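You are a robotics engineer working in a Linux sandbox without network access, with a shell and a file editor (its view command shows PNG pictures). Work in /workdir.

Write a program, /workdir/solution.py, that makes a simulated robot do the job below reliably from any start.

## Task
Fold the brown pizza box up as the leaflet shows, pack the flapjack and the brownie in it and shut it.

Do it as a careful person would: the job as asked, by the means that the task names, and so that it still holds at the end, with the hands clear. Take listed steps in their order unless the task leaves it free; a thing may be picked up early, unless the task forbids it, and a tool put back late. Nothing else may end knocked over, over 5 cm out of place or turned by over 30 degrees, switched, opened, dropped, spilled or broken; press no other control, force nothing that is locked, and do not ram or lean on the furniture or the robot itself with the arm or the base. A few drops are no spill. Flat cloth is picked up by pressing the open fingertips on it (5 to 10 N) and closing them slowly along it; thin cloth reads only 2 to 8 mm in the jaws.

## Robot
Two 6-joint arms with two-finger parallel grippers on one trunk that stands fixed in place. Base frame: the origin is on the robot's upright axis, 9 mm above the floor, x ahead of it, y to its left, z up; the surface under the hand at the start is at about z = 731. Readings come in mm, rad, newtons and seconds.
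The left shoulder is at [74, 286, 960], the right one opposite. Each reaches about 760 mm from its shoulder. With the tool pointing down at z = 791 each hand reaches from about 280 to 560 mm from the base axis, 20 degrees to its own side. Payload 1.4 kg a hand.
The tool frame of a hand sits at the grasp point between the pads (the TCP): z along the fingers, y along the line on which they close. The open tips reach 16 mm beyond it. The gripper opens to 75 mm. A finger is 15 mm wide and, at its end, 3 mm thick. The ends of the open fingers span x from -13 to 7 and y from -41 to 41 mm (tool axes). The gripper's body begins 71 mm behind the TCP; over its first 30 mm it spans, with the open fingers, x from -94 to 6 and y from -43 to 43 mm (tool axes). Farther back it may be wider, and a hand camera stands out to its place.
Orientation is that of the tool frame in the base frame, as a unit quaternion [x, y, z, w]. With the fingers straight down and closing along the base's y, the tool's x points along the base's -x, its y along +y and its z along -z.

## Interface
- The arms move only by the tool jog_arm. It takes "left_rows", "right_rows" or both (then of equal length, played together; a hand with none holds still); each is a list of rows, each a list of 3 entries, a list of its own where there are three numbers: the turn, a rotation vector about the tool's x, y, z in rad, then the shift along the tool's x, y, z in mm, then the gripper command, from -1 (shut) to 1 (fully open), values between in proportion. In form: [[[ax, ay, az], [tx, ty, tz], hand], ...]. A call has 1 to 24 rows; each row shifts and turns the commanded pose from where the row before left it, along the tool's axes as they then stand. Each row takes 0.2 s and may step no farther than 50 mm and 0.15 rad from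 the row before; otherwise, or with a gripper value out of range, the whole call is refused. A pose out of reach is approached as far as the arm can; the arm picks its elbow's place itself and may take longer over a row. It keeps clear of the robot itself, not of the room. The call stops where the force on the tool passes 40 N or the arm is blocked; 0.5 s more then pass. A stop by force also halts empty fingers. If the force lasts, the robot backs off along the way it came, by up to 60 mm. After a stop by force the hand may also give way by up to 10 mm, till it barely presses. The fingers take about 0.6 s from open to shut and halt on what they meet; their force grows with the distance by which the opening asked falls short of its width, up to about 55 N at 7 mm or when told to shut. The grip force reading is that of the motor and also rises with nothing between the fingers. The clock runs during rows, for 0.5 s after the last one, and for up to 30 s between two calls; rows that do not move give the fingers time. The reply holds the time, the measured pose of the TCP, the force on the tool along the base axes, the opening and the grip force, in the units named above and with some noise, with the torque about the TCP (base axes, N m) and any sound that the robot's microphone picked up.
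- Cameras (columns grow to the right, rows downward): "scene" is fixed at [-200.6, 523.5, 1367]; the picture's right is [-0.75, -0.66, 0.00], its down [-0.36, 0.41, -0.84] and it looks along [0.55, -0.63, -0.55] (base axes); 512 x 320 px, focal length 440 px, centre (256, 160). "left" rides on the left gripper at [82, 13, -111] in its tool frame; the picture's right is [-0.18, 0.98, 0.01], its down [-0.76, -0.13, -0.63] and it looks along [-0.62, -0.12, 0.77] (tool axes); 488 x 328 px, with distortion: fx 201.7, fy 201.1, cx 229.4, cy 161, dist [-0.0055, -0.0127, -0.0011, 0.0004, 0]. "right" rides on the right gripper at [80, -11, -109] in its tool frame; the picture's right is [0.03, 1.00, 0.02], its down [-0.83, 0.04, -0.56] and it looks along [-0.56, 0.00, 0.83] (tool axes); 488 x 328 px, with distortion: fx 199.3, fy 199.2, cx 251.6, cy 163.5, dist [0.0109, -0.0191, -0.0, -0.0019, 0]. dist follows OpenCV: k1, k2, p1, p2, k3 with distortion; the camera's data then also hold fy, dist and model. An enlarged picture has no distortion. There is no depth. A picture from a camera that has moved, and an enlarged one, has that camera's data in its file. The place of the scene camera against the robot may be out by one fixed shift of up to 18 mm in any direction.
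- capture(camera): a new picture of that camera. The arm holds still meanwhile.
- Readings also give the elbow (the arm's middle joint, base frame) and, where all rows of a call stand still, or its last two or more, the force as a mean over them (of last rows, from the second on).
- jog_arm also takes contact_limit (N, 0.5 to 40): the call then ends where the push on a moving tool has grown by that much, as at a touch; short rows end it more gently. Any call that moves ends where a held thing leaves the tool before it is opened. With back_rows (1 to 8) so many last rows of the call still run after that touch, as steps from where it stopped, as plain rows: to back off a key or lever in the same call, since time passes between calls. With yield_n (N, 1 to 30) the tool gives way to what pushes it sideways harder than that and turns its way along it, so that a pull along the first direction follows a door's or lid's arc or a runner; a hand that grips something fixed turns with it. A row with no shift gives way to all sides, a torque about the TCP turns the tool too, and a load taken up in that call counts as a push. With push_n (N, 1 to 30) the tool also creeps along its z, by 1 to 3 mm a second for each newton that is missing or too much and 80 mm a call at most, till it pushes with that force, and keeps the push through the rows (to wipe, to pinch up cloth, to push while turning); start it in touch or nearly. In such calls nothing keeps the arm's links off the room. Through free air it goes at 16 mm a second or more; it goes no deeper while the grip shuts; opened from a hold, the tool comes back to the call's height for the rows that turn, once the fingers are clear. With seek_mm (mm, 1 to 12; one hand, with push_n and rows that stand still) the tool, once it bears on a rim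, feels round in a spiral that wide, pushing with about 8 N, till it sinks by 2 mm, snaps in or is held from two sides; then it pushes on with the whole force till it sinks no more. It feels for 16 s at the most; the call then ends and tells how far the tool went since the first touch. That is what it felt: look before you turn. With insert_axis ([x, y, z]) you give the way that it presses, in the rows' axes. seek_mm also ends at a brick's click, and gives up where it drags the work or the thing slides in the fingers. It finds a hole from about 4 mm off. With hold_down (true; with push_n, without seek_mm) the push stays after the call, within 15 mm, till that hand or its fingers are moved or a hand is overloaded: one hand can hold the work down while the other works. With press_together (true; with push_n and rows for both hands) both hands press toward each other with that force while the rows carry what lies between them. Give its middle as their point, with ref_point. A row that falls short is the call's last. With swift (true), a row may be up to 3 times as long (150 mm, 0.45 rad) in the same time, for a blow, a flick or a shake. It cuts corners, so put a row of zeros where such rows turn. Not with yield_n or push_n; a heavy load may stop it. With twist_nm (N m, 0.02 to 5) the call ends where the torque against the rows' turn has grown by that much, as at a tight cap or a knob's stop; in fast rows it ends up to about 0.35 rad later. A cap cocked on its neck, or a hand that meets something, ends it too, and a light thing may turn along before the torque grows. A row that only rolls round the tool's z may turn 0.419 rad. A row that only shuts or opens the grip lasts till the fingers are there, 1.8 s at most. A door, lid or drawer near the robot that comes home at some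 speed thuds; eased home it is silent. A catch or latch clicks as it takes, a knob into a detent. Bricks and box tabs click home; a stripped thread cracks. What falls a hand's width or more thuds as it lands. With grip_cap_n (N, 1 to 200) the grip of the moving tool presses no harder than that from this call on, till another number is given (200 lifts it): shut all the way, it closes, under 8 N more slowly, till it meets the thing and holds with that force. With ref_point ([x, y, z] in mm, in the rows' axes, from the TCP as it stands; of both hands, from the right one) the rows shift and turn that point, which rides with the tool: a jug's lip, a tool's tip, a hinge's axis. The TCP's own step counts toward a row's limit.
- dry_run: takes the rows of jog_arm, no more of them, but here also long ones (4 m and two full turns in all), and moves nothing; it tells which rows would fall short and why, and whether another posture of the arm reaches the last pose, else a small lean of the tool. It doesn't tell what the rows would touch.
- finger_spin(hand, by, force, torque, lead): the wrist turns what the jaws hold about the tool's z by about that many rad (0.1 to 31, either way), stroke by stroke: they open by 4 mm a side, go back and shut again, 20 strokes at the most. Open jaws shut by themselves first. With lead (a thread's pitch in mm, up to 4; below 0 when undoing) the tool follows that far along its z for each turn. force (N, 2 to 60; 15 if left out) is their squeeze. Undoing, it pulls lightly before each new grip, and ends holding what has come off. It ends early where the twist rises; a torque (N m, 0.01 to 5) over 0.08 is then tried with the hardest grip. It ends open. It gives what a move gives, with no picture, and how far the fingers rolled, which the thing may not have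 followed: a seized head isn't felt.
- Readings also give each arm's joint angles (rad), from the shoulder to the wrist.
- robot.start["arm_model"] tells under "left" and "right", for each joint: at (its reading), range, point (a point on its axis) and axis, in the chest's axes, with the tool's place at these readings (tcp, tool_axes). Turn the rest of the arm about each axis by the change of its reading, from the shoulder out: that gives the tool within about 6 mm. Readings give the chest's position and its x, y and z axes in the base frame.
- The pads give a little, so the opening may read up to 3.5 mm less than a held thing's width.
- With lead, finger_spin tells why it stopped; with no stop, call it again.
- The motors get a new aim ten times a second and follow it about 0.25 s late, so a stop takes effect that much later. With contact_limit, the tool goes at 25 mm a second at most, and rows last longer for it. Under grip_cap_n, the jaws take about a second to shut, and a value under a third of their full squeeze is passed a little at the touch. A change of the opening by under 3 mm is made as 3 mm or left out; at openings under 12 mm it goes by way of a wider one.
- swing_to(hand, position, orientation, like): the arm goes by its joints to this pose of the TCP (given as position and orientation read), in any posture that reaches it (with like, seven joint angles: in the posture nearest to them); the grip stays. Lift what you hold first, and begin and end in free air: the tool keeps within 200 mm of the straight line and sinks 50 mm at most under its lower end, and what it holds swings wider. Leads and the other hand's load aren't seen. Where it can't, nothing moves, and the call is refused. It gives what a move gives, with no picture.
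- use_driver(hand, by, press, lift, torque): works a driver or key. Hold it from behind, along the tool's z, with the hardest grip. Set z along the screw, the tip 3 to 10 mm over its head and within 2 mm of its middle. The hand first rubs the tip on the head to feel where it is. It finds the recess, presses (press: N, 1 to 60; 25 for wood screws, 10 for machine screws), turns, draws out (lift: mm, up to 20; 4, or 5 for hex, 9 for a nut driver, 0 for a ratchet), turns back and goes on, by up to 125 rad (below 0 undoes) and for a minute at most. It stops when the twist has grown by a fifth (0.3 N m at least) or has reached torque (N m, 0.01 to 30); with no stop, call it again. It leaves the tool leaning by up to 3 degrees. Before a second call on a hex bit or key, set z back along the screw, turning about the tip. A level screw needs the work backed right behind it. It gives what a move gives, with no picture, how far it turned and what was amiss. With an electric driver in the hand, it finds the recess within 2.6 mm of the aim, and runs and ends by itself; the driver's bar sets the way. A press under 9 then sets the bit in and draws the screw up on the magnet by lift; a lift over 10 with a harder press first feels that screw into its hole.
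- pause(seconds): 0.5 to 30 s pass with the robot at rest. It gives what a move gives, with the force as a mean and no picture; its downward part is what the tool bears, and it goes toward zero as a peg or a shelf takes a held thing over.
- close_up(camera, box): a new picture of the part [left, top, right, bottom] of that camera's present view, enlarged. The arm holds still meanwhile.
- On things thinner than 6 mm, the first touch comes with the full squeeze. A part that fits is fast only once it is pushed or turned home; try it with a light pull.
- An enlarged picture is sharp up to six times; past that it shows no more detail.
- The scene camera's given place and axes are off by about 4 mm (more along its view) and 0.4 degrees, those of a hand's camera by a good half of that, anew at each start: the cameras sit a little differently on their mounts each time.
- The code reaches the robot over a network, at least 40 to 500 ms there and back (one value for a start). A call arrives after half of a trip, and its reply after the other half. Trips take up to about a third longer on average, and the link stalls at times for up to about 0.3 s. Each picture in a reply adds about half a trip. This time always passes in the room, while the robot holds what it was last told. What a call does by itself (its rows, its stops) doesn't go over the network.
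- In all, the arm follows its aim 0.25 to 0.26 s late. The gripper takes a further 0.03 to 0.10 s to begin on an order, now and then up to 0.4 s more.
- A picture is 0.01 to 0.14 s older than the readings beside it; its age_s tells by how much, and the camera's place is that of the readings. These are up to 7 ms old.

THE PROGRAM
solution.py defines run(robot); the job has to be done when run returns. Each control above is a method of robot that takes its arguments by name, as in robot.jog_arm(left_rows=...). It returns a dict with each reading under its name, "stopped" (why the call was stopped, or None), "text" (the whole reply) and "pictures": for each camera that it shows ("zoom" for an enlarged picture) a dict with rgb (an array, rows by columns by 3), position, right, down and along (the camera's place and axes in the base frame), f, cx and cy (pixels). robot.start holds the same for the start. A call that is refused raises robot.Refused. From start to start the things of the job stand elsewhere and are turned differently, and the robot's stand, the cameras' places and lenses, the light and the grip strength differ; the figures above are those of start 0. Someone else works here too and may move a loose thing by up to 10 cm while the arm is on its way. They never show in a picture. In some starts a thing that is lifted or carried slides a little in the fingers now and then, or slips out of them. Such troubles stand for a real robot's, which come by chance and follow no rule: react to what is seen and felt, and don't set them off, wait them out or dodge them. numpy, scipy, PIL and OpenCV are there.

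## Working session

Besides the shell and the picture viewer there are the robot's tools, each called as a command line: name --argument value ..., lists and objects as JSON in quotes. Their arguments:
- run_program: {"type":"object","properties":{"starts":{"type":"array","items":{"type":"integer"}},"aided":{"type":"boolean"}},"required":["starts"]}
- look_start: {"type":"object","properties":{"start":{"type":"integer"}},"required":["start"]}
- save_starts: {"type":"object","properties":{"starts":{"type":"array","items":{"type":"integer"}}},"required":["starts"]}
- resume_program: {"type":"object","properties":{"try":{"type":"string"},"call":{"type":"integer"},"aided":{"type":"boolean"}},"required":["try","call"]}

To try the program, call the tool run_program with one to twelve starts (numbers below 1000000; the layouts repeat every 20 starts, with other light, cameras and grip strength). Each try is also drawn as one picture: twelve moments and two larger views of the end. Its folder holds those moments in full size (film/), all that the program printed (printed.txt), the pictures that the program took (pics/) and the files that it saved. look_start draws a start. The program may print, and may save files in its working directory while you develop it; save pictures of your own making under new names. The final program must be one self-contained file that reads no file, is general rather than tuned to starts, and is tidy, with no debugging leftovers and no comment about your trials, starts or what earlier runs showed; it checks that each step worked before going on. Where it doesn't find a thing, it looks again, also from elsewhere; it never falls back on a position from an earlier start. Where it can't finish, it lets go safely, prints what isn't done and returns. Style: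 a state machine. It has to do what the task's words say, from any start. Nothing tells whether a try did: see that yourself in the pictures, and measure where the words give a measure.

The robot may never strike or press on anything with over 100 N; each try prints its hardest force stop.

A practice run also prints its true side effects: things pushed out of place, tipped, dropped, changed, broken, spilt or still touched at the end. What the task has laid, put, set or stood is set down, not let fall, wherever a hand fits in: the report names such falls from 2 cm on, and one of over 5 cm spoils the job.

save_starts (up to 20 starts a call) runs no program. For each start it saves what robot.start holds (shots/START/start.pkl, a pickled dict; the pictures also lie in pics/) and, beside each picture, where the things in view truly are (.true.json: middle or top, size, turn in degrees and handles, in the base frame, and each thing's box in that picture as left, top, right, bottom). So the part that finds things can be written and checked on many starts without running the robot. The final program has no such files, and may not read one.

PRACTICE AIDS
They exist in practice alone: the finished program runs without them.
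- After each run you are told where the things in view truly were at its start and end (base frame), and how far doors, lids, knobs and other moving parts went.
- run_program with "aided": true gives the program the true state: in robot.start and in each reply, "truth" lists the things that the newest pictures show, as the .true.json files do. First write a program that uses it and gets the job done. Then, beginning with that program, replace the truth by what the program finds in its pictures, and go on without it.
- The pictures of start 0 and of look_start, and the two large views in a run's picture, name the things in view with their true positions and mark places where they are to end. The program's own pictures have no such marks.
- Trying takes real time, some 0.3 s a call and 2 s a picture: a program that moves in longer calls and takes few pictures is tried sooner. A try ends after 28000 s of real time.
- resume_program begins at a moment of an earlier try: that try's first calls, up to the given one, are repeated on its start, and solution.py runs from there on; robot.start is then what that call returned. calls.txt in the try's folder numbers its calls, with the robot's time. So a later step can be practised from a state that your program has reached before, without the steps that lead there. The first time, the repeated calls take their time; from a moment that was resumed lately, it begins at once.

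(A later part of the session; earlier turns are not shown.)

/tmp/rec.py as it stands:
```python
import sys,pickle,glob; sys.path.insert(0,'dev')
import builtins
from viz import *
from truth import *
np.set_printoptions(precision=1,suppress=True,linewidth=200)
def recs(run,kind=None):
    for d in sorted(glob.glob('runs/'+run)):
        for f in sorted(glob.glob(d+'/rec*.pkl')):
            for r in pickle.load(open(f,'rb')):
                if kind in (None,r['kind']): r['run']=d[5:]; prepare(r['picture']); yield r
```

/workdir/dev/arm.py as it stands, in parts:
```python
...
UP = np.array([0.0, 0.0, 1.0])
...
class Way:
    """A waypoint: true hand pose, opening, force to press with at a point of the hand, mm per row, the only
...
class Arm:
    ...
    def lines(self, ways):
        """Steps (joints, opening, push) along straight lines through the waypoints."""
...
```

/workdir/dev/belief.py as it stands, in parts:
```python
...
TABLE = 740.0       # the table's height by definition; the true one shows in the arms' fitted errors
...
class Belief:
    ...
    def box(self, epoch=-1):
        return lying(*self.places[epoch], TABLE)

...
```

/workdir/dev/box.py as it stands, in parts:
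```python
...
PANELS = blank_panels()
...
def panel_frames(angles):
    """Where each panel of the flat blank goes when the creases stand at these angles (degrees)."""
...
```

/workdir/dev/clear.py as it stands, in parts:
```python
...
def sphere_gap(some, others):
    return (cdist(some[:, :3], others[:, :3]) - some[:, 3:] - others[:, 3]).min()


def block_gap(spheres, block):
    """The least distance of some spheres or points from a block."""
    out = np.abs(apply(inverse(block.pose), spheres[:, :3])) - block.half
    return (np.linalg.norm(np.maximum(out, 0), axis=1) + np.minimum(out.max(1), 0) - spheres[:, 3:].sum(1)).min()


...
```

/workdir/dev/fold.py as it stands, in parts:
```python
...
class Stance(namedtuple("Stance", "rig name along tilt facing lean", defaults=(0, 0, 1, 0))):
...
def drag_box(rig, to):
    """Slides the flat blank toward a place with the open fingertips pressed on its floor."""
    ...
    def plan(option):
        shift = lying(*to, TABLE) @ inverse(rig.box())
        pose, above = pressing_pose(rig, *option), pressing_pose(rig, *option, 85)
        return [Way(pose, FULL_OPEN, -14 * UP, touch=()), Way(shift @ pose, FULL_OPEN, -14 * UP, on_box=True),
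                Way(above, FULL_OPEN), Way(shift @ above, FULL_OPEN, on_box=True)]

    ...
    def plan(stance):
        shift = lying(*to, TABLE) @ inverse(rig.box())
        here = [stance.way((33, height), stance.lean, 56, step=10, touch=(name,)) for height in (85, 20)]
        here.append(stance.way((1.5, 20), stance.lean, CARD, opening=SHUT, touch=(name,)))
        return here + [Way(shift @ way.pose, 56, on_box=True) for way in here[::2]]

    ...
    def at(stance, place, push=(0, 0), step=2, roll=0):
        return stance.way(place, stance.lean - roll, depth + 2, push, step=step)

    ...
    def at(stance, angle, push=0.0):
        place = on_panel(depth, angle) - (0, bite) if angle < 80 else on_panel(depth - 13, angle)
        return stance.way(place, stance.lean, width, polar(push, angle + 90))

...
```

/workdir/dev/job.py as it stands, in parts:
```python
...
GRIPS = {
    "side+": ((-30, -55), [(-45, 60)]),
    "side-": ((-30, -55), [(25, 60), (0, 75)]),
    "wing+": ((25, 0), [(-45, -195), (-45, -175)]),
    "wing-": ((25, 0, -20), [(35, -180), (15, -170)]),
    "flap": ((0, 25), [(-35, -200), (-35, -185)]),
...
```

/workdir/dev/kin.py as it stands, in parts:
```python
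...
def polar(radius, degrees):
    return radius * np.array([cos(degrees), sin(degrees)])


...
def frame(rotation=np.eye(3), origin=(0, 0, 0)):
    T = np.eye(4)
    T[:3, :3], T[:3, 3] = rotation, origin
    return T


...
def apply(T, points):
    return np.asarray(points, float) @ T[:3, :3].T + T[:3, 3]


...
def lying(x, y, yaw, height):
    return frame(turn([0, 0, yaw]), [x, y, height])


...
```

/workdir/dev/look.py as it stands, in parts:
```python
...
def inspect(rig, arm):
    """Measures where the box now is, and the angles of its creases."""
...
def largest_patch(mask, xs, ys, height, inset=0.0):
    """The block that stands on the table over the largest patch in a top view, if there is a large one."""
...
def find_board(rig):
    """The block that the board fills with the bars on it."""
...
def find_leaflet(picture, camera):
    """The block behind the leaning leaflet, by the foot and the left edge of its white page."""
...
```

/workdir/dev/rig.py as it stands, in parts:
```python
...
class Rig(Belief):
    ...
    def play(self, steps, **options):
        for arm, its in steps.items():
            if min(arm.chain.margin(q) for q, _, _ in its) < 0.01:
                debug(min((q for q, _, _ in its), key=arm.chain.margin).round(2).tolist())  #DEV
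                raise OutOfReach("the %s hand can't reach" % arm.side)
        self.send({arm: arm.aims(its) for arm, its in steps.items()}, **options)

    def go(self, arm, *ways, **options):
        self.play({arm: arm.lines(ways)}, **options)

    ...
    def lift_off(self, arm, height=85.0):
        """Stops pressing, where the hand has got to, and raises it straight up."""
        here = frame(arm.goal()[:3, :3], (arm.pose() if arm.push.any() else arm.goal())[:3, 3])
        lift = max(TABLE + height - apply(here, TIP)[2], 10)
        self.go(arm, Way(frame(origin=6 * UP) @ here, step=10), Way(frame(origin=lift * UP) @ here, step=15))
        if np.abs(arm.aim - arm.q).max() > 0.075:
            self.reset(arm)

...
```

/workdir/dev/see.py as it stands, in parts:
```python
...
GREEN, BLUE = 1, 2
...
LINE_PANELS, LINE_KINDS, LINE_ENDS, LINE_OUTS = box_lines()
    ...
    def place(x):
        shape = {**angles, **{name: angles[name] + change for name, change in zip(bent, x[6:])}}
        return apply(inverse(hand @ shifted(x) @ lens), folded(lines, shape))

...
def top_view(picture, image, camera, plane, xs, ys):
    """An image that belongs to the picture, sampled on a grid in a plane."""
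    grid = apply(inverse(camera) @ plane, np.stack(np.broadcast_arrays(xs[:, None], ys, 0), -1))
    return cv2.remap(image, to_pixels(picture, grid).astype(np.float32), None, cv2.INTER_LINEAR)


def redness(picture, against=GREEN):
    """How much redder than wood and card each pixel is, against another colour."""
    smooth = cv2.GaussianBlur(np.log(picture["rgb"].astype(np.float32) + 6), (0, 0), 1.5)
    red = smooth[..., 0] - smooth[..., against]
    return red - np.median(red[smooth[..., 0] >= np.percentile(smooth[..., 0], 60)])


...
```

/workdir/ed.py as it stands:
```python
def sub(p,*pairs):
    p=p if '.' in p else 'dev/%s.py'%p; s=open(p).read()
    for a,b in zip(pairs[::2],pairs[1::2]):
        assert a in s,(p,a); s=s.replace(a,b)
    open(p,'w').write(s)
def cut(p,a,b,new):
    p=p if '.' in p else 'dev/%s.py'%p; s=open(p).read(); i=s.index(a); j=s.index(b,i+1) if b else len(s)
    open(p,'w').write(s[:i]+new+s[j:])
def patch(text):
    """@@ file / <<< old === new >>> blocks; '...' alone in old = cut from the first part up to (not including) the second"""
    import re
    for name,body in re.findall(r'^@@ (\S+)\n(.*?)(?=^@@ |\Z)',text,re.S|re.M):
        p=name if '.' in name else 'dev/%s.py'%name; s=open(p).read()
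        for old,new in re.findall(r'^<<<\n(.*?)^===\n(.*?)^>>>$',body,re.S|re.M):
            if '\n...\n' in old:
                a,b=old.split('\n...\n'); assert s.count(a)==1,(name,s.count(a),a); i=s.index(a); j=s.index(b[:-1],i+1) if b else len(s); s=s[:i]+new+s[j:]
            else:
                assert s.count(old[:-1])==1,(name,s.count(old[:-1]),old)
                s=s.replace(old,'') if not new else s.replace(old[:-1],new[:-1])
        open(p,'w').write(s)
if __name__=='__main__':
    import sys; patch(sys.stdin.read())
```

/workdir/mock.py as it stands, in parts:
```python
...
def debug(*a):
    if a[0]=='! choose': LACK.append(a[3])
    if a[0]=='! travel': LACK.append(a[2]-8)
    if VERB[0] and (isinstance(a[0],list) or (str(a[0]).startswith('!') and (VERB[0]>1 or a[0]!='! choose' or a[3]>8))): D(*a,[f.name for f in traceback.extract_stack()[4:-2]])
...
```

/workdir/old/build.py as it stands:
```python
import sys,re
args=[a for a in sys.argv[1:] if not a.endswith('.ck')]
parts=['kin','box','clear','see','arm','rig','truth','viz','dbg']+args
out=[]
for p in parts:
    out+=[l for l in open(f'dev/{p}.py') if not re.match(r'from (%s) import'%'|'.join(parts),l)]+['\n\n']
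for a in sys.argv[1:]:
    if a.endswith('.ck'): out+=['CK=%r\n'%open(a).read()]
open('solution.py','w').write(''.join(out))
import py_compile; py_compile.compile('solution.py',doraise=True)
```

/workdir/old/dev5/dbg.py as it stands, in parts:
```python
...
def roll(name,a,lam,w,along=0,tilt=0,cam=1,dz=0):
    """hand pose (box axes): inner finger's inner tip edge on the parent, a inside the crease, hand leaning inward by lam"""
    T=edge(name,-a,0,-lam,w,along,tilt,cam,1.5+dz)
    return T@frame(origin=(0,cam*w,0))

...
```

```bash
cd /workdir && python3 ed.py <<'E'
@@ rig
<<<
                    gap = min(sphere_gap(some[::stride], others[::stride]) for some, others in zip(first[2], second[2]))
                    lack = first[0] + second[0] + max(0, ARMS_APART - gap)
===
                    gaps = [sphere_gap(some[::stride], others[::stride]) for some, others in zip(first[2], second[2])]
                    lack = first[0] + second[0] + max(0, ARMS_APART - gaps[0], 1.5 * (AIMS_APART - gaps[1]))
>>>
<<<
ARMS_APART = 24.0
===
ARMS_APART, AIMS_APART = 24.0, 15.0
>>>
@@ job
<<<
    "side+": ((0, 15), [(-40, 20), (-40, 35)]),
...
}
GRIPS
===
    "side+": ((0, 15), [(-40, 25), (-40, 45), (-65, 40)]),
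    "side-": ((0, 15), [(40, 25), (40, 45)]),
    "inner": ((0,), [(0, -30), (-20, -30), (0, -60)]),
    "wing+": ((25, 40), [(-40, -190), (-40, -170), (-62, -175)]),
    "wing-": ((25, 40), [(40, -190), (40, -170)]),
    "flap": ((-20, 0), [(-25, -200), (-10, -200), (-25, -175)]),
>>>
@@ fold
<<<
(8, 16, 24, 32, 39)
===
(8, 16, 24, 31, 37)
>>>
<<<
polar(-push, angle - 17), 3
===
polar(-push, 0.7 * angle), 3
>>>
E
export OMP_NUM_THREADS=1; python3 build.py; (python3 feas.py pside+ pside- pfront > /tmp/a.txt &  python3 feas.py pwing+ pwing- pflap > /tmp/b.txt; wait); cat /tmp/a.txt /tmp/b.txt
```

```text
pside+ x (335, 350, 365, 380, 395) yaw (-12, 0, 12)
 -120   2   2   2   2   2  |  2   2   2   2   2  |  2   2   2   2   1 
 -160   2   2   2   2   2  |  2   2   2   2   2  |  2   2   2   2   1 
 -200   2   2   2   2   2  |  3   2   2   2   2  |  2   2   2   2   2 
 -230   2   2   2   2   2  |  2   2   2   1   2  |  2   2   2   2   2 
pside- x (335, 350, 365, 380, 395) yaw (-12, 0, 12)
 -120   -   -   -  14  12  |  -  15t  3   2   2  | 14t  2   2   2   2 
 -160   -   -   -  13  12  |  -  15t  2   2   2  | 14t  2   2   2   2 
 -200   -   -   -   3   3  |  -  15t  2   2   2  | 14t  2   2   2   2 
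 -230   -   -   -   3   3  |  -  15t  2   3   3  | 14t  2   2   2   3 
pfront x (335, 350, 365, 380, 395) yaw (-12, 0, 12)
 -120   0   0   0   0   -  |  0   0   0   0   0  |  0   0   0   0   0 
 -160   0   0m  0   0   0  |  0   0   0   -   -  |  0   0   0   0   0m
 -200   0   0   -   1   1  |  -   -   1   1   1  |  -   -   -   1   1 
 -230   1   1   1   -   2  |  1   -   1   1   -  |  -   1   -   1m  - 
pwing+ x (335, 350, 365, 380, 395) yaw (-12, 0, 12)
  -50   3   3   3   2   2  |  3   3   2   2   2  |  2   3   9  17   - 
  -80   5   4   3   2   2  |  3   3   2   2   2  |  3   3  10   -   - 
  -95   6   6   5   2   2  |  3   3   2   3   2  |  3   4  11   -   - 
 -110   6   6   4   3   2  |  3t  3   3   3   2  |  4t  7   -   -   - 
pwing- x (335, 350, 365, 380, 395) yaw (-12, 0, 12)
  -50   -   -   -   -   -  |  -   3   3   3   3  |  3   3   3   3   4 
  -80   -   -   -   -   -  |  -   3   4   4   6  |  3   4   4   5   - 
  -95   -   -   -   -   -  |  -   4   4  16   -  |  4   4  14   -   - 
 -110   -   -   -   -   -  |  -   6   -   -   -  |  6   -   -   -   - 
pflap x (335, 350, 365, 380, 395) yaw (-12, 0, 12)
  -50   2   2   1   1   1  |  1   1   2   2   2  |  2   2   2   2   2 
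  -80   2   2   2   2   2  |  2   2   2   2   2  |  2   2   2   2   2 
  -95   2   2   2   2   2  |  2   2   2   2   4  |  2   2   2   6   - 
 -110   2   2   2   2  11  |  2   2   2   -   -  |  2   2   -   -   - 
```

```bash
cd /workdir && export OMP_NUM_THREADS=1; WHY=1 python3 feas.py one pfront 380 -160 0 > /tmp/a.txt; grep -c pair /tmp/a.txt; grep pair /tmp/a.txt | sed "s/'//g" | awk '{gsub(/[][,]/,""); print $NF, $0}' | sort -n -r | head -3;  grep pair /tmp/a.txt | sed 's/.*((/(/; s/) [0-9]* [0-9]* \[.*//' | awk '{print $4}' | sort | uniq -c
```

```text
4
25 pair (inner 0 0 1 4.1) ((0 -30) -65 0 1) 0 0 55 25
13 pair (inner 0 0 1 4.1) ((0 -30) -90 0 1) 0 0 31 13
-26 pair (inner 0 0 1 4.1) ((0 -30) -115 0 -1) 0 0 -34 -26
      4 0,
```

```bash
cd /workdir && tail -2 /tmp/a.txt; cat feas.py | head -50; cat dev/clear.py | sed -n '1,60p'
```

```text
the left hand can't reach
  - 
"""feasibility maps: feas.py step..."""
from mock import *
import itertools
VERB[0]=0
S={'side+':80,'side-':80}; EARS={e+' ear'+k:78 for e in('front','back') for k in '+-'}; LK={**S,**EARS,**g['LOCKED']}; W={**LK,'wing+':94,'wing-':94}; ALL={**W,'flap':60}
def bend(n,to):
    def f(r): r.angles[n]=28; g['bend_over'](r,n,*g['GRIPS'][n],to,0)
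    return f
pry=lambda n:lambda r:g['pry_up'](r,n,r.left if n=='inner' else r.right,*eval(os.environ.get('PRY') or "g['PRIES'][n]"),float(os.environ.get('P',14)))
ear=lambda n:lambda r:g['tuck_ear'](r,n,r.left if 'front' in n else r.right,150)
def front(r): r.angles.update(top=15,inner=18); g['raise_front'](r)
def back(r): g['lift_lid'](r); g['raise_back'](r)
STEPS={'side+':({},bend('side+',147)),'side-':({'side+':80},bend('side-',147)),'be+':(S,ear('back ear+')),'be-':(S,ear('back ear-')),
 'fe+':({**S,'back ear+':78,'back ear-':78},ear('front ear+')),'fe-':({**S,**EARS,'front ear-':0},ear('front ear-')),'front':({**S,**EARS},front),
 'lock':({**S,**EARS,'front':58,'top':20,'inner':22},g['roll_and_lock']),'wing+':(LK,bend('wing+',165)),'wing-':({**LK,'wing+':94},bend('wing-',165)),'flap':(W,bend('flap',132)),
 'back':(ALL,back),'shut':({**ALL,'back':33,'lid':22},g['shut_lid'])}
for n in ('side+','side-','wing+','wing-','flap'): STEPS['p'+n]=(STEPS[n][0],pry(n))
STEPS['pfront']=(STEPS['front'][0],pry('inner'))
for n in '+-': STEPS['st'+n]=(STEPS['lock'][0],lambda r,n=n:g['straighten'](r,'side'+n))
def test(step,x,y,yaw):
    m=Mock(9); r=g['Rig'](m); put(r,x,y,np.radians(yaw)); r.angles.update(STEPS[step][0]); LACK[:]=[0]; WORST[:]=[]
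    for a in r.arms: a.q=g['PARKED'].copy(); a.let_be()
    try: STEPS[step][1](r)
    except g['Trouble'] as e:
        if VERB[0]: print(e)
        return '  - '
    w=np.min(WORST,0); return '%3.0f%s'%(max(LACK),'h' if w[0]<8 else 't' if w[1]<32 else 'm' if w[2]<.02 else ' ')
if __name__=='__main__':
  if sys.argv[1]=='one': VERB[0]=2; print(test(sys.argv[2],*map(float,sys.argv[3:6]))); sys.exit()
  xs=(335,350,365,380,395); yaws=eval(os.environ.get('YAW','(-12,0,12)'))
  for step in sys.argv[1:]:
    ys=(-50,-80,-95,-110) if any(k in step for k in('lock','wing','flap','back','shut','st')) else (-120,-160,-200,-230)
    print(step,'x',xs,'yaw',yaws)
    for y in ys: print('%5d'%y,' |'.join(''.join(test(step,x,y,a) for x in xs) for a in yaws),flush=True)
from box import *  #DEV
from scipy.spatial.distance import cdist
from collections import namedtuple

Block = namedtuple("Block", "pose half")
TRUNK = [Block(frame(origin=(0, 0, 840)), (150, 440, 25)),
         Block(frame(origin=(70, 300, 920)), (25, 25, 65)), Block(frame(origin=(70, -300, 920)), (25, 25, 65))]


def beads(a, b, radius_a, radius_b=None):
    """Spheres (x, y, z, radius) in a row from a to b."""
    radius_b = radius_a if radius_b is None else radius_b
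    count = int(np.linalg.norm(np.subtract(b, a)) / (0.5 * (radius_a + radius_b) + 3)) + 2
    return np.linspace([*a, radius_a], [*b, radius_b], count)


FINGER = np.vstack([
    beads((4.5, 1.3, 14.7), (3, 3, -14), 1.3, 3), beads((-4.5, 1.3, 14.7), (-48, 4, -30), 1.3, 4),
    beads((-48, 4, -30), (-88, 6, -54), 4, 6), beads((3, 3, -14), (3, 3, -56), 3), beads((3, 3.5, -14), (2, 20, -56), 3, 4),
    beads((-12, 3.3, -8), (-25, 12, -50), 3.3, 12), beads((0, 18, -62), (-88, 10, -62), 7)])
PALM = np.vstack([beads((x, -33, -80), (x, 33, -80), 14) for x in (-7, -32, -57, -82)]
                 + [beads((-44, 0, -110), (-44, 0, -175), 31)])


def arm_spheres(arm, q, opening):
    """The fingers, and the rest of the hand and arm, as spheres at these joint readings."""
    T, chain = arm.corrected(q), arm.chain
    lens = arm.lens[:3, 3] - 11 * arm.lens[:3, 2]
    finger = FINGER + [0, opening / 2, 0, 0]
    hand = np.vstack([finger, finger * [1, -1, 1, 1], PALM, beads((-15, 0, lens[2]), lens, 6), [[*lens, 17]]])
    hand[:, :3] = apply(T, hand[:, :3])
    moved = chain.links(q)
    elbow, wrist, motor = (apply(moved[j], chain.points[j]) + arm.errors[3:6] for j in (2, 3, 4))
    motor += moved[4][:3, :3] @ [-20, 0, 0]
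    return np.vstack([hand, beads(elbow, wrist, 42), [[*motor, 38]]])


def panel_gaps(spheres, frames):
    """For each panel, the distance from it of each sphere (box axes)."""
    gaps = {}
    for name, T in frames.items():
        local = apply(inverse(T), spheres[:, :3])
        beside = np.maximum((local[:, :2] @ HULLS[name][:, :2].T + HULLS[name][:, 2]).max(1), 0)
        gaps[name] = np.hypot(beside, np.maximum(np.abs(local[:, 2] - CARD / 2) - CARD / 2, 0)) - spheres[:, 3]
    return gaps


def sphere_gap(some, others):
    return (cdist(some[:, :3], others[:, :3]) - some[:, 3:] - others[:, 3]).min()


def block_gap(spheres, block):
    """The least distance of some spheres or points from a block."""
    out = np.abs(apply(inverse(block.pose), spheres[:, :3])) - block.half
    return (np.linalg.norm(np.maximum(out, 0), axis=1) + np.minimum(out.max(1), 0) - spheres[:, 3:].sum(1)).min()


def trunk_lack(spheres):
    """How much too near the spheres are to the shoulders and to the shelf that these stand on."""
    return 1.5 * (40 - min(block_gap(spheres, block) for block in TRUNK))
```

```bash
cd /workdir && tail -6 /tmp/a.txt | cut -c1-150; sed -n '/def solve/,$p' dev/kin.py
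```

```text
pair ('inner', 0, 0, 1, 4.1) ((0, -30), -115, 0, -1) 0 0 [-34, -26]
pair ('inner', 0, 0, 1, 4.1) ((0, -30), -65, 0, 1) 0 0 [55, 25]
[0] ! choose  (('inner', 0, 0, 1, 4.1), ((0, -30), -65, 0, 1)) 0.0 ['take_stand', 'choose_both']
[0] [0.76, 1.18, 0.59, 1.56, 1.75, 0.77] ['lift_off', 'go']
the left hand can't reach
  - 
    def solve(self, T):
        """Joint angles for a tool pose, elbow up; they may lie outside the joints' ranges."""
        P, R = self.points, T[:3, :3]
        w = apply(T, self.wrist) - [P[0, 0], P[0, 1], P[1, 2]]
        yaw = np.arctan2(w[1], w[0])
        local = turn([0, 0, -yaw]) @ R
        z = local[:, 2]
        pitch = np.arctan2(z[0], z[2]) % (2 * np.pi)
        tilt = np.arccos(np.clip(z[1] * self.tool[1, 2], -1, 1))
        rest = (turn([0, pitch, 0]) @ turn(self.axes[4] * tilt)).T @ local @ self.tool[:3, :3].T
        roll = np.arctan2(rest[0, 2], rest[0, 0]) * self.axes[5, 1]
        last = P[4, 2] - P[3, 2]
        out = np.hypot(w[0], w[1]) - (P[1, 0] - P[0, 0]) - last * np.sin(pitch)
        up = w[2] - last * np.cos(pitch)
        upper, fore = P[2, 2] - P[1, 2], np.linalg.norm(P[3] - P[2])
        bend = np.arccos(np.clip((out ** 2 + up ** 2 - upper ** 2 - fore ** 2) / (2 * upper * fore), -1, 1))
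        shoulder = np.arctan2(out, up) - np.arctan2(fore * np.sin(bend), upper + fore * np.cos(bend))
        elbow = bend - np.arctan2(P[3, 0] - P[2, 0], P[3, 2] - P[2, 2])
        return np.array([yaw * self.axes[0, 2], shoulder, elbow, pitch - shoulder - elbow, tilt, roll])

    def margin(self, q):
        """Angle left to the nearest joint end or to the stretched elbow."""
        return min((q - self.limits[:, 0]).min(), (self.limits[:, 1] - q).min(), q[2] - 0.5)
```

```bash
cd /workdir && python3 ed.py <<'E'
@@ arm
<<<
            aim = np.clip(aim, self.chain.limits[:, 0] + 0.015, self.chain.limits[:, 1] - 0.015)
===
            aim = self.chain.clipped(aim)
>>>
@@ kin
<<<
    def margin(self, q):
===
    def clipped(self, q):
        return np.clip(q, self.limits[:, 0] + 0.015, self.limits[:, 1] - 0.015)

    def margin(self, q):
>>>
@@ rig
<<<
        """Stops pressing, where the hand has got to, and raises it straight up."""
===
        """Stops pressing, where the hand has got to, and raises it as straight as its joints allow."""
>>>
<<<
        self.go(arm, Way(frame(origin=6 * UP) @ here, step=10), Way(frame(origin=lift * UP) @ here, step=15))
===
        steps = arm.lines([Way(frame(origin=6 * UP) @ here, step=10), Way(frame(origin=lift * UP) @ here, step=15)])
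        self.play({arm: [(arm.chain.clipped(q), *rest) for q, *rest in steps]})
>>>
E
sed -i "s/os.environ.get('P',14)/os.environ.get('P',11)/" feas.py; export OMP_NUM_THREADS=1; python3 build.py turns=9 troubles=3; python3 feas.py pfront; python3 mock.py 9 | tail -2
python3 - <<'E'
import sys; sys.path.insert(0,'/tmp')
from rec import *
from look import *
P=np.vstack([np.linspace(a,b,8) for p in PANELS.values() for a,b in zip(p[3],np.roll(p[3],1,0))]); P=np.c_[P,P[:,0]*0+1]
ims=[]
for r in list(recs('057*','things'))+list(recs('060*','things')):
    pic,cam=r['picture'],r['args'][0]; xs, ys = np.arange(420, 760, 4.0), np.arange(-300, 140, 4.0)
    y=top_view(pic, redness(pic, BLUE), cam, frame(origin=(TABLE + 10) * UP), xs, ys) > 0.4
    b=largest_patch(y,xs,ys,45,22); W=apply(r['box'],P)
    l,_=ndimage.label(ndimage.binary_opening(y,iterations=2)); i,j=np.nonzero(l==1+np.bincount(l.ravel(),minlength=2)[1:].argmax())
    print(r['run'],b and (round(block_gap(W,b)),round(cdist(W[:,:2],np.c_[xs[i],ys[j]]).min()),b.half.round()),end='; ')
E
```

```text
pfront x (335, 350, 365, 380, 395) yaw (-12, 0, 12)
 -120   0   0   0   0   -  |  0   0   0   0   0  |  0   0   0   0   0 
 -160   0   0m  0   0   0  |  0   0   0   0m  -  |  0   0   0   0   0m
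 -200   0   0   -   1   1  |  0m  -   0   -   1  |  0m  0m  0m  1   1 
 -230   1   1   1   1m  2  |  0m  -   1   1   -  |  2   1   -   1   1 
The box is folded, packed and shut.
9 ok 1268.6000000000001 s
057_start0 (-17, 0, array([180., 130.,  45.])); 057_start12 (85, 86, array([100., 100.,  45.])); 057_start13 (97, 77, array([72., 24., 45.])); 057_start3 (54, 38, array([ 96., 100.,  45.])); 057_start7 (-30, 0, array([158., 106.,  45.])); 057_start9 (9, 0, array([126.,  96.,  45.])); 060_start40 (20, 16, array([103., 101.,  45.])); 060_start47 (-23, 0, array([95., 96., 45.])); 060_start49 (21, 2, array([100.,  90.,  45.])); 060_start52 (108, 90, array([108.,  62.,  45.])); 
```

```bash
cd /workdir && export OMP_NUM_THREADS=1; python3 feas.py one pfront 365 -200 -12 | tail -4 | cut -c1-150; python3 - <<'E'
import sys; sys.path.insert(0,'/tmp')
from rec import *
from look import *
P=np.vstack([np.linspace(a,b,8) for p in PANELS.values() for a,b in zip(p[3],np.roll(p[3],1,0))]); P=np.c_[P,P[:,0]*0+1]
ims=[]
for r in list(recs('057*','things'))+list(recs('060*','things')):
    pic,cam=r['picture'],r['args'][0]; xs, ys = np.arange(420, 760, 2.0), np.arange(-300, 140, 2.0); F=frame(origin=(TABLE + 10) * UP)
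    y=top_view(pic, redness(pic, BLUE), cam, F, xs, ys); im=top_view(pic,pic['rgb'][...,::-1].copy(),cam,F,xs,ys)
    g=cv2.applyColorMap(np.clip(y*200+40,0,255).astype('uint8'),cv2.COLORMAP_JET)
    cv2.drawContours(im,cv2.findContours((y>.4).astype('uint8'),1,1)[0],-1,(0,0,255),1)
    ims.append(np.vstack([im,g]))
cv2.imwrite('my/t.png',np.vstack([np.hstack(ims[:5]),np.hstack(ims[5:])]))
E
```

```text
[0] ! choose  (('inner', 0, -10, 1, 5.5), ((0, -30), -65, 0, 1)) 0.6 ['take_stand', 'choose_both']
[0] [0.84, 1.25, 0.42, 1.47, 1.85, 0.61] ['lift_off']
the left hand can't reach
  - 
```

View /workdir/my/t.png

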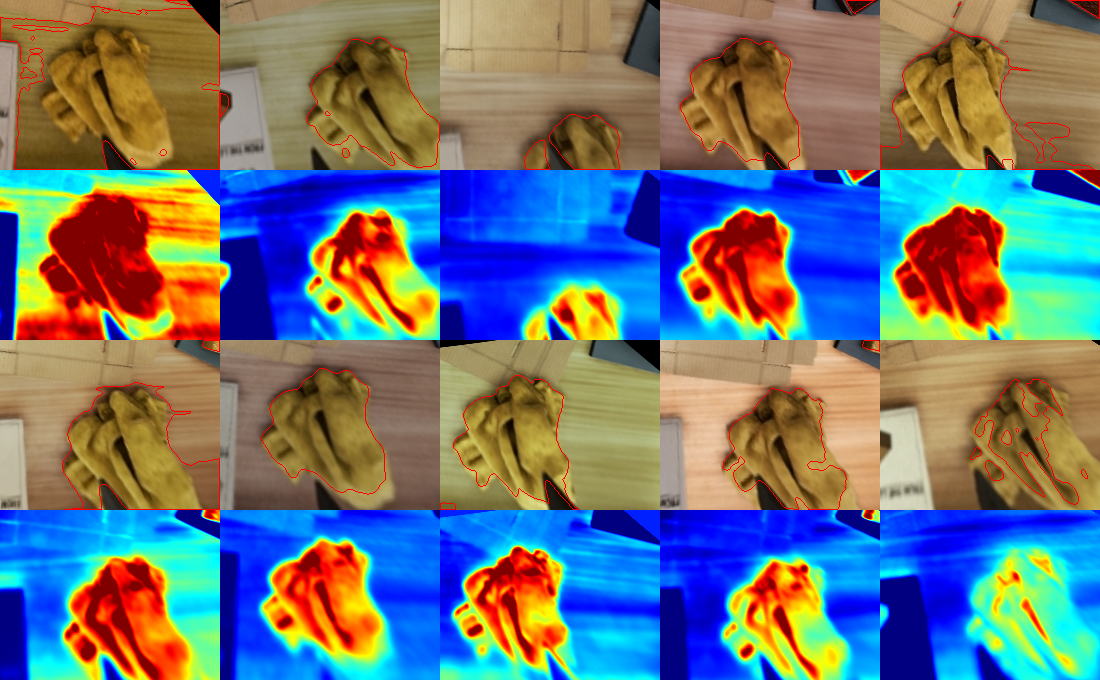

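```bash
cd /workdir && python3 ed.py <<'E'
@@ fold
<<<
               (0, force, -2), (11, force, 2), (2, force, 0))
    rig.lift_off(arm)
===
               (0, force, -2), (11, force, 2), (2, force, 0))
    rig.lift_off(arm, 40)
    rig.go(arm, plan(stance)[0])
>>>
<<<
        return [at(stance, (depth + 7, 85)), lifting
===
        return [at(stance, (depth + 7, 85), step=15), lifting
>>>
@@ look
<<<
    yellow = top_view(picture, redness(picture, BLUE), camera, frame(origin=(TABLE + 10) * UP), xs, ys) > 0.4
    things = {"leaflet": find_leaflet(picture, camera), "cloth": largest_patch(yellow, xs, ys, 45, 22),
              "board": find_board(rig)}
===
    yellow = top_view(picture, redness(picture, BLUE), camera, frame(origin=(TABLE + 10) * UP), xs, ys)
    table, most = np.percentile(yellow, (45, 97))
    things = {"cloth": largest_patch(yellow > table + max(0.42 * (most - table), 0.15), xs, ys, 45, 14),
              "leaflet": find_leaflet(picture, camera), "board": find_board(rig)}
>>>
@@ rig
<<<
    def can_slide(self, to):
...
    def cramp(
===
    def gaps_at(self, place):
        """The distance from each of the other things if the box lay at a place."""
        frames = panel_frames(self.angles)
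        outline = [apply(frames[name], [*ends[0], 0]) for name, ends in zip(LINE_PANELS, LINE_ENDS)]
        return {name: block_gap(apply(lying(*place, TABLE), outline), block) for name, block in self.things.items()}

    def can_slide(self, to):
        """Whether the box gets to a place without pushing the other things."""
        gaps = np.array([list(self.gaps_at(place).values()) for place in np.linspace(self.places[-1], to, 5)])
        return (gaps >= np.minimum(gaps[0], 8)).all()

>>>
@@ job
<<<
    def sides(self):
===
    def sides(self):
        rig, here = self.rig, self.rig.places[-1]
        if rig.gaps_at(here).get("cloth", np.inf) < 4 and rig.angles["side+"] < 10 and self.turns < 4:
            drag_box(rig, here - 35 * rig.box()[:3, 0])
            inspect(rig, rig.right)
            return False
>>>
E
export OMP_NUM_THREADS=1; python3 build.py turns=9 troubles=3; python3 mock.py 9 | tail -2 &
python3 - <<'E'
import sys; sys.path.insert(0,'/tmp')
from rec import *
from look import *
P=np.vstack([np.linspace(a,b,8) for p in PANELS.values() for a,b in zip(p[3],np.roll(p[3],1,0))]); P=np.c_[P,P[:,0]*0+1]
for r in list(recs('057*','things'))+list(recs('059*','things'))+list(recs('060*','things')):
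    pic,cam=r['picture'],r['args'][0]; xs, ys = np.arange(420, 760, 4.0), np.arange(-300, 140, 4.0)
    y=top_view(pic, redness(pic, BLUE), cam, frame(origin=(TABLE + 10) * UP), xs, ys); t,m=np.percentile(y,(45,97))
    b=largest_patch(y>t+max(.42*(m-t),.15),xs,ys,45,14); W=apply(r['box'],P)
    print(r['run'][9:],b and (round(block_gap(W,b)),b.half[:2].round().tolist()),end='; ')
E
wait
```

```text
0 (25, [103.0, 98.0]); 12 (79, [108.0, 106.0]); 13 (85, [82.0, 34.0]); 3 (48, [105.0, 101.0]); 7 (-32, [99.0, 101.0]); 9 (13, [110.0, 98.0]); 20 (3, [108.0, 100.0]); 27 (-34, [103.0, 102.0]); 29 (16, [110.0, 96.0]); 40 (20, [106.0, 106.0]); 47 (-33, [100.0, 100.0]); 49 (13, [108.0, 98.0]); 52 (71, [108.0, 110.0]); The box is folded, packed and shut.
9 ok 1275.0 s
```

```bash
cd /workdir && python3 ed.py <<'E'
@@ job
<<<
np.inf) < 4 and
===
np.inf) < -4 and
>>>
<<<
here - 35 *
===
here - 42 *
>>>
@@ dbg
<<<
            r=getattr(s.r,n)(**k)
===
            if len(s.log)>1 and time.time()-s.log[1][2]['wall']>OPT.get('wall',4200): raise Stop
            r=getattr(s.r,n)(**k)
>>>
<<<
        L=robot.log; debug('end t=%.0f wall=%.0f cpu=%.0f'%(robot.t,L[-1][2]['wall']-L[1][2]['wall'],L[-1][2]['cpu']),time.strftime('%H:%M:%S',time.gmtime(L[1][2]['wall'])))
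===
        L=robot.log; debug('end t=%.0f wall=%.0f cpu=%.0f'%(robot.t,time.time()-L[min(1,len(L)-1)][2].get('wall',0),time.process_time()))
>>>
E
python3 build.py turns=10 troubles=3 wall=3600
```

```text
(no output)
```

run_program --starts '[49,40,47,52]' --aided true

```text
start 49: the program ran to its end; ended at 954 s after 582 calls; force stops 1, the hardest at 40 N; side effects: none; picture: runs/064_start49/film.png
truly, at the start (base frame, mm): brown pizza box middle [367.0, -165.0, 742.0], turned 173.0 degrees; flapjack middle [423.0, 169.0, 761.0], turned 75.0 degrees; brown pizza box inside top [367.0, -167.0, 744.0], turned 173.0 degrees; brownie middle [338.0, 215.0, 761.0], turned -106.0 degrees; brown pizza box right side middle [257.0, -151.0, 742.0], turned to 0.0 degrees (shut 90.0, open 0.0); brown pizza box back wall middle [353.0, -280.0, 742.0], turned to -0.0 degrees (shut 90.0, open 0.0); brown pizza box left side middle [477.0, -179.0, 742.0], turned to 0.0 degrees (shut 90.0, open 0.0); brown pizza box front wall middle [382.0, -50.0, 742.0], turned to -0.0 degrees (shut 90.0, open 0.0); brown pizza box right back ear middle [243.0, -265.0, 742.0], turned to 0.0 degrees (shut 90.0, open 0.0); brown pizza box wall top middle [385.0, -23.0, 742.0], turned to -0.0 degrees (shut 90.0, open 0.0); brown pizza box left back ear middle [462.0, -293.0, 742.0], turned to 0.0 degrees (shut 90.0, open 0.0); brown pizza box right front ear middle [272.0, -35.0, 742.0], turned to -0.0 degrees (shut 90.0, open 0.0); brown pizza box left front ear middle [492.0, -62.0, 742.0], turned to -0.0 degrees (shut 90.0, open 0.0); brown pizza box inner wall middle [388.0, 4.0, 742.0], turned to 0.0 degrees (shut 90.0, open 0.0); brown pizza box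 lid middle [339.0, -389.0, 742.0], turned to 0.0 degrees (shut 90.0, open 0.0); brown pizza box right lid wing middle [239.0, -380.0, 742.0], turned to 0.0 degrees (shut 90.0, open 0.0)
truly, at the end (base frame, mm): brown pizza box middle [411.0, -147.0, 743.0], turned -167.0 degrees; flapjack middle [423.0, 169.0, 761.0], turned 75.0 degrees; brown pizza box inside top [411.0, -149.0, 744.0], turned -167.0 degrees; brownie middle [338.0, 215.0, 761.0], turned -106.0 degrees; brown pizza box right side middle [324.0, -167.0, 767.0], turned to 84.3 degrees (shut 90.0, open 0.0); brown pizza box right front ear middle [298.0, -53.0, 766.0], turned to -0.7 degrees (shut 90.0, open 0.0); brown pizza box right back ear middle [349.0, -279.0, 766.0], turned to -0.7 degrees (shut 90.0, open 0.0); brown pizza box front wall middle [385.0, -34.0, 743.0], turned to 0.1 degrees (shut 90.0, open 0.0); brown pizza box wall top middle [379.0, -8.0, 743.0], turned to -0.1 degrees (shut 90.0, open 0.0); brown pizza box back wall middle [436.0, -260.0, 743.0], turned to 0.0 degrees (shut 90.0, open 0.0); brown pizza box inner wall middle [373.0, 18.0, 743.0], turned to -0.0 degrees (shut 90.0, open 0.0); brown pizza box left side middle [499.0, -127.0, 766.0], turned to 79.9 degrees (shut 90.0, open 0.0); brown pizza box left front ear middle [474.0, -13.0, 766.0], turned to -1.2 degrees (shut 90.0, open 0.0); brown pizza box left back ear middle [525.0, -240.0, 766.0], turned to -1.2 degrees (shut 90.0, open 0.0); brown pizza box right lid wing middle [363.0, -393.0, 743.0], turned to 0.0 degrees (shut 90.0, open 0.0); brown pizza box lid middle [461.0, -368.0, 742.0], turned to -0.0 degrees (shut 90.0, open 0.0)
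truly, parts that move: brown pizza box right side turns from 90 (shut) to 0 (open) degrees: 0 at the start, 0 to 141.3 on the way, 84.3 at the end; brown pizza box back wall turns from 90 (shut) to 0 (open) degrees: -0 at the start, -0.1 to 0.2 on the way, 0 at the end; brown pizza box left side turns from 90 (shut) to 0 (open) degrees: 0 at the start, 0 to 135.1 on the way, 79.9 at the end; brown pizza box front wall turns from 90 (shut) to 0 (open) degrees: -0 at the start, -0 to 0.2 on the way, 0.1 at the end; brown pizza box right back ear turns from 90 (shut) to 0 (open) degrees: 0 at the start, -14.2 to 0.3 on the way, -0.7 at the end; brown pizza box wall top turns from 90 (shut) to 0 (open) degrees: -0 at the start, -0.1 to -0 on the way, -0.1 at the end; brown pizza box left back ear turns from 90 (shut) to 0 (open) degrees: 0 at the start, -1.6 to 0 on the way, -1.2 at the end; brown pizza box right front ear turns from 90 (shut) to 0 (open) degrees: -0 at the start, -14.2 to 0.1 on the way, -0.7 at the end
While trying to fold up the sides: a hand would come too near to the robot
While trying to fold up the sides: a move was cut short: stopped in row 7 (left hand): the force on the tool passed its limit at 40 N (the readings are from after the stop); the commanded pose is now the measured one

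start 40: the program ran to its end; ended at 2206 s after 1137 calls; force stops 0; side effects: none; picture: runs/064_start40/film.png
truly, at the start (base frame, mm): brown pizza box middle [324.0, -229.0, 733.0], turned 166.0 degrees; flapjack middle [310.0, 154.0, 752.0], turned 110.0 degrees; brown pizza box inside top [324.0, -231.0, 734.0], turned 166.0 degrees; brownie middle [377.0, 212.0, 752.0], turned -80.0 degrees; brown pizza box right side middle [217.0, -203.0, 733.0], turned to 0.0 degrees (shut 90.0, open 0.0); brown pizza box right front ear middle [245.0, -89.0, 733.0], turned to -0.0 degrees (shut 90.0, open 0.0); brown pizza box front wall middle [352.0, -117.0, 733.0], turned to -0.0 degrees (shut 90.0, open 0.0); brown pizza box wall top middle [359.0, -90.0, 733.0], turned to -0.0 degrees (shut 90.0, open 0.0); brown pizza box right back ear middle [190.0, -315.0, 733.0], turned to 0.0 degrees (shut 90.0, open 0.0); brown pizza box back wall middle [297.0, -342.0, 733.0], turned to -0.0 degrees (shut 90.0, open 0.0); brown pizza box inner wall middle [365.0, -64.0, 733.0], turned to 0.0 degrees (shut 90.0, open 0.0); brown pizza box left side middle [432.0, -256.0, 733.0], turned to 0.0 degrees (shut 90.0, open 0.0); tray bake board middle [329.0, 182.0, 737.0], turned -68.0 degrees; brown pizza box left front ear middle [460.0, -142.0, 733.0], turned to -0.0 degrees (shut 90.0, open 0.0); brown pizza box left back ear middle [404.0, -368.0, 733.0], turned to 0.0 degrees (shut 90.0, open 0.0); brown pizza box lid middle [270.0, -449.0, 733.0], turned to 0.0 degrees (shut 90.0, open 0.0)
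truly, at the end (base frame, mm): brown pizza box middle [391.0, -160.0, 733.0], turned 178.0 degrees; flapjack middle [310.0, 154.0, 752.0], turned 110.0 degrees; brown pizza box inside top [391.0, -162.0, 734.0], turned 178.0 degrees; brownie middle [377.0, 212.0, 752.0], turned -80.0 degrees; brown pizza box inner wall middle [396.0, 10.0, 733.0], turned to 0.1 degrees (shut 90.0, open 0.0); brown pizza box right back ear middle [322.0, -252.0, 762.0], turned to 77.4 degrees (shut 90.0, open 0.0); brown pizza box wall top middle [395.0, -17.0, 733.0], turned to 0.0 degrees (shut 90.0, open 0.0); brown pizza box right side middle [299.0, -157.0, 756.0], turned to 77.2 degrees (shut 90.0, open 0.0); brown pizza box front wall middle [394.0, -44.0, 733.0], turned to 0.0 degrees (shut 90.0, open 0.0); brown pizza box left back ear middle [457.0, -251.0, 764.0], turned to 88.3 degrees (shut 90.0, open 0.0); brown pizza box right front ear middle [330.0, -68.0, 763.0], turned to 86.1 degrees (shut 90.0, open 0.0); brown pizza box back wall middle [387.0, -276.0, 733.0], turned to 0.0 degrees (shut 90.0, open 0.0); brown pizza box left front ear middle [460.0, -76.0, 765.0], turned to 94.9 degrees (shut 90.0, open 0.0); brown pizza box left side middle [485.0, -163.0, 756.0], turned to 70.6 degrees (shut 90.0, open 0.0); tray bake board middle [329.0, 182.0, 737.0], turned -68.0 degrees; brown pizza box lid middle [383.0, -386.0, 733.0], turned to -0.0 degrees (shut 90.0, open 0.0)
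truly, parts that move: brown pizza box right side turns from 90 (shut) to 0 (open) degrees: 0 at the start, 0 to 141.1 on the way, 77.2 at the end; brown pizza box right front ear turns from 90 (shut) to 0 (open) degrees: -0 at the start, -13.8 to 146.5 on the way, 86.1 at the end; brown pizza box front wall turns from 90 (shut) to 0 (open) degrees: -0 at the start, -0 to 5.7 on the way, 0 at the end; brown pizza box wall top turns from 90 (shut) to 0 (open) degrees: -0 at the start, -0.2 to 14 on the way, 0 at the end; brown pizza box right back ear turns from 90 (shut) to 0 (open) degrees: 0 at the start, -13.8 to 135.5 on the way, 77.4 at the end; brown pizza box back wall turns from 90 (shut) to 0 (open) degrees: -0 at the start, -0.4 to -0 on the way, 0 at the end; brown pizza box inner wall turns from 90 (shut) to 0 (open) degrees: 0 at the start, -0.1 to 13.8 on the way, 0.1 at the end; brown pizza box left side turns from 90 (shut) to 0 (open) degrees: 0 at the start, 0 to 137.3 on the way, 70.6 at the end
While trying to fold in the ears: the hands have no room to work
While trying to fold in the ears: the hands have no room to work

start 47: the program ran to its end; ended at 1131 s after 688 calls; force stops 0; side effects: apple tee was pushed out of place; picture: runs/064_start47/film.png
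truly, at the start (base frame, mm): brown pizza box middle [353.0, -199.0, 741.0], turned 154.0 degrees; flapjack middle [320.0, 155.0, 759.0], turned 88.0 degrees; brown pizza box inside top [352.0, -200.0, 743.0], turned 154.0 degrees; brownie middle [398.0, 92.0, 759.0], turned -120.0 degrees; tray bake board middle [370.0, 126.0, 744.0], turned -104.0 degrees; brown pizza box front wall middle [403.0, -94.0, 742.0], turned to -0.1 degrees (shut 90.0, open 0.0); brown pizza box right side middle [253.0, -151.0, 741.0], turned to -0.0 degrees (shut 90.0, open 0.0); brown pizza box wall top middle [415.0, -70.0, 742.0], turned to -0.0 degrees (shut 90.0, open 0.0); brown pizza box left side middle [452.0, -247.0, 741.0], turned to 0.0 degrees (shut 90.0, open 0.0); brown pizza box right front ear middle [304.0, -45.0, 742.0], turned to -0.0 degrees (shut 90.0, open 0.0); brown pizza box back wall middle [302.0, -303.0, 741.0], turned to 0.1 degrees (shut 90.0, open 0.0); brown pizza box inner wall middle [427.0, -46.0, 742.0], turned to -0.0 degrees (shut 90.0, open 0.0); brown pizza box left front ear middle [503.0, -141.0, 742.0], turned to 1.4 degrees (shut 90.0, open 0.0); brown pizza box right back ear middle [203.0, -254.0, 741.0], turned to 0.1 degrees (shut 90.0, open 0.0); brown pizza box left back ear middle [402.0, -350.0, 741.0], turned to -0.0 degrees (shut 90.0, open 0.0); yellow t-shirt middle [589.0, -150.0, 771.0], its own corners (two of the hem, then the upper outer ends) [[510.0, -145.0, 740.0], [582.0, -145.0, 740.0], [626.0, -253.0, 740.0], [543.0, -67.0, 740.0]], the middle of its top edge [669.0, -182.0, 744.0], 21% lying open
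truly, at the end (base frame, mm): brown pizza box middle [369.0, -183.0, 741.0], turned 178.0 degrees; flapjack middle [320.0, 156.0, 759.0], turned 88.0 degrees; brown pizza box inside top [368.0, -185.0, 742.0], turned 178.0 degrees; brownie middle [399.0, 94.0, 759.0], turned -120.0 degrees; brown pizza box inner wall middle [373.0, -13.0, 741.0], turned to -0.0 degrees (shut 90.0, open 0.0); brown pizza box wall top middle [372.0, -40.0, 741.0], turned to 0.0 degrees (shut 90.0, open 0.0); brown pizza box right back ear middle [303.0, -272.0, 768.0], turned to 84.1 degrees (shut 90.0, open 0.0); brown pizza box left back ear middle [428.0, -279.0, 767.0], turned to 78.1 degrees (shut 90.0, open 0.0); brown pizza box front wall middle [372.0, -67.0, 741.0], turned to 0.0 degrees (shut 90.0, open 0.0); brown pizza box left side middle [457.0, -186.0, 765.0], turned to 85.3 degrees (shut 90.0, open 0.0); brown pizza box right side middle [279.0, -181.0, 765.0], turned to 82.9 degrees (shut 90.0, open 0.0); brown pizza box left front ear middle [431.0, -90.0, 767.0], turned to 76.2 degrees (shut 90.0, open 0.0); brown pizza box right front ear middle [310.0, -91.0, 768.0], turned to 84.7 degrees (shut 90.0, open 0.0); brown pizza box back wall middle [365.0, -299.0, 741.0], turned to 0.0 degrees (shut 90.0, open 0.0); yellow t-shirt middle [504.0, -68.0, 766.0], its own corners (two of the hem, then the upper outer ends) [[430.0, -85.0, 781.0], [517.0, -76.0, 740.0], [629.0, -137.0, 745.0], [427.0, -35.0, 743.0]], the middle of its top edge [601.0, -44.0, 745.0], 21% lying open; tray bake board middle [370.0, 128.0, 744.0], turned -104.0 degrees
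truly, parts that move: brown pizza box front wall turns from 90 (shut) to 0 (open) degrees: -0.1 at the start, -0.1 to 0.7 on the way, 0 at the end; brown pizza box right side turns from 90 (shut) to 0 (open) degrees: -0 at the start, -0 to 152.3 on the way, 82.9 at the end; brown pizza box wall top turns from 90 (shut) to 0 (open) degrees: -0 at the start, -0 to -0 on the way, 0 at the end; brown pizza box left side turns from 90 (shut) to 0 (open) degrees: 0 at the start, 0 to 137.4 on the way, 85.3 at the end; brown pizza box right front ear turns from 90 (shut) to 0 (open) degrees: -0 at the start, -51.1 to 145.2 on the way, 84.7 at the end; brown pizza box back wall turns from 90 (shut) to 0 (open) degrees: 0.1 at the start, -1.2 to 0.1 on the way, 0 at the end; brown pizza box inner wall turns from 90 (shut) to 0 (open) degrees: -0 at the start, -0 to -0 on the way, -0 at the end; brown pizza box left front ear turns from 90 (shut) to 0 (open) degrees: 1.4 at the start, -5.7 to 111 on the way, 76.2 at the end

start 52: the program ran to its end; ended at 903 s after 538 calls; force stops 3, the hardest at 40 N; side effects: none; picture: runs/064_start52/film.png
truly, at the start (base frame, mm): brown pizza box middle [305.0, -173.0, 737.0], turned -164.0 degrees; flapjack middle [314.0, 243.0, 756.0], turned 129.0 degrees; brown pizza box inside top [305.0, -174.0, 738.0], turned -164.0 degrees; brownie middle [237.0, 198.0, 756.0], turned 112.0 degrees; tray bake board middle [274.0, 238.0, 741.0], turned -54.0 degrees; brown pizza box front wall middle [272.0, -62.0, 737.0], turned to -0.0 degrees (shut 90.0, open 0.0); brown pizza box wall top middle [265.0, -35.0, 737.0], turned to -0.0 degrees (shut 90.0, open 0.0); brown pizza box left side middle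 [411.0, -142.0, 737.0], turned to 0.0 degrees (shut 90.0, open 0.0); brown pizza box left front ear middle [378.0, -29.0, 737.0], turned to -0.0 degrees (shut 90.0, open 0.0); brown pizza box inner wall middle [257.0, -9.0, 737.0], turned to 0.0 degrees (shut 90.0, open 0.0); brown pizza box right side middle [199.0, -204.0, 737.0], turned to 0.0 degrees (shut 90.0, open 0.0); brown pizza box right front ear middle [166.0, -91.0, 737.0], turned to -0.0 degrees (shut 90.0, open 0.0); brown pizza box back wall middle [337.0, -284.0, 737.0], turned to -0.0 degrees (shut 90.0, open 0.0); brown pizza box left back ear middle [443.0, -253.0, 737.0], turned to 0.0 degrees (shut 90.0, open 0.0); brown pizza box right back ear middle [231.0, -314.0, 737.0], turned to 0.0 degrees (shut 90.0, open 0.0); brown pizza box lid middle [368.0, -390.0, 737.0], turned to 0.0 degrees (shut 90.0, open 0.0)
truly, at the end (base frame, mm): brown pizza box middle [317.0, -168.0, 737.0], turned -170.0 degrees; flapjack middle [314.0, 243.0, 756.0], turned 129.0 degrees; brown pizza box inside top [317.0, -169.0, 739.0], turned -170.0 degrees; brownie middle [237.0, 198.0, 756.0], turned 112.0 degrees; brown pizza box left side middle [406.0, -152.0, 761.0], turned to 80.8 degrees (shut 90.0, open 0.0); brown pizza box left front ear middle [386.0, -36.0, 761.0], turned to -1.2 degrees (shut 90.0, open 0.0); brown pizza box front wall middle [297.0, -54.0, 737.0], turned to 0.0 degrees (shut 90.0, open 0.0); brown pizza box left back ear middle [426.0, -266.0, 761.0], turned to -1.2 degrees (shut 90.0, open 0.0); brown pizza box wall top middle [292.0, -27.0, 737.0], turned to -0.0 degrees (shut 90.0, open 0.0); brown pizza box back wall middle [337.0, -282.0, 737.0], turned to -0.0 degrees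 (shut 90.0, open 0.0); brown pizza box right side middle [208.0, -187.0, 737.0], turned to 0.0 degrees (shut 90.0, open 0.0); brown pizza box inner wall middle [287.0, 0.0, 737.0], turned to -0.0 degrees (shut 90.0, open 0.0); brown pizza box right front ear middle [188.0, -71.0, 737.0], turned to 0.1 degrees (shut 90.0, open 0.0); brown pizza box right back ear middle [228.0, -300.0, 737.0], turned to 0.1 degrees (shut 90.0, open 0.0); brown pizza box lid middle [356.0, -391.0, 737.0], turned to 0.0 degrees (shut 90.0, open 0.0); brown pizza box left lid wing middle [455.0, -376.0, 737.0], turned to 0.0 degrees (shut 90.0, open 0.0)
truly, parts that move: brown pizza box front wall turns from 90 (shut) to 0 (open) degrees: -0 at the start, -0 to 0.1 on the way, 0 at the end; brown pizza box wall top turns from 90 (shut) to 0 (open) degrees: -0 at the start, -0 to -0 on the way, -0 at the end; brown pizza box left side turns from 90 (shut) to 0 (open) degrees: 0 at the start, 0 to 135.8 on the way, 80.8 at the end; brown pizza box left front ear turns from 90 (shut) to 0 (open) degrees: -0 at the start, -2.7 to -0 on the way, -1.2 at the end; brown pizza box inner wall turns from 90 (shut) to 0 (open) degrees: 0 at the start, 0 to 0 on the way, -0 at the end; brown pizza box right side turns from 90 (shut) to 0 (open) degrees: 0 at the start, 0 to 0 on the way, 0 at the end; brown pizza box right front ear turns from 90 (shut) to 0 (open) degrees: -0 at the start, -0 to 0.1 on the way, 0.1 at the end; brown pizza box back wall turns from 90 (shut) to 0 (open) degrees: -0 at the start, -0 to -0 on the way, -0 at the end
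While trying to fold up the sides: a move was cut short: stopped in row 3 (left hand): the force on the tool passed its limit at 40 N (the readings are from after the stop); the commanded pose is now the measured one
While trying to fold up the sides: a move was cut short: stopped in row 3 (left hand): the force on the tool passed its limit at 40 N (the readings are from after the stop); the commanded pose is now the measured one
While trying to fold up the sides: a move was cut short: stopped in row 3 (left hand): the force on the tool passed its limit at 40 N (the readings are from after the stop); the commanded pose is now the measured one
```

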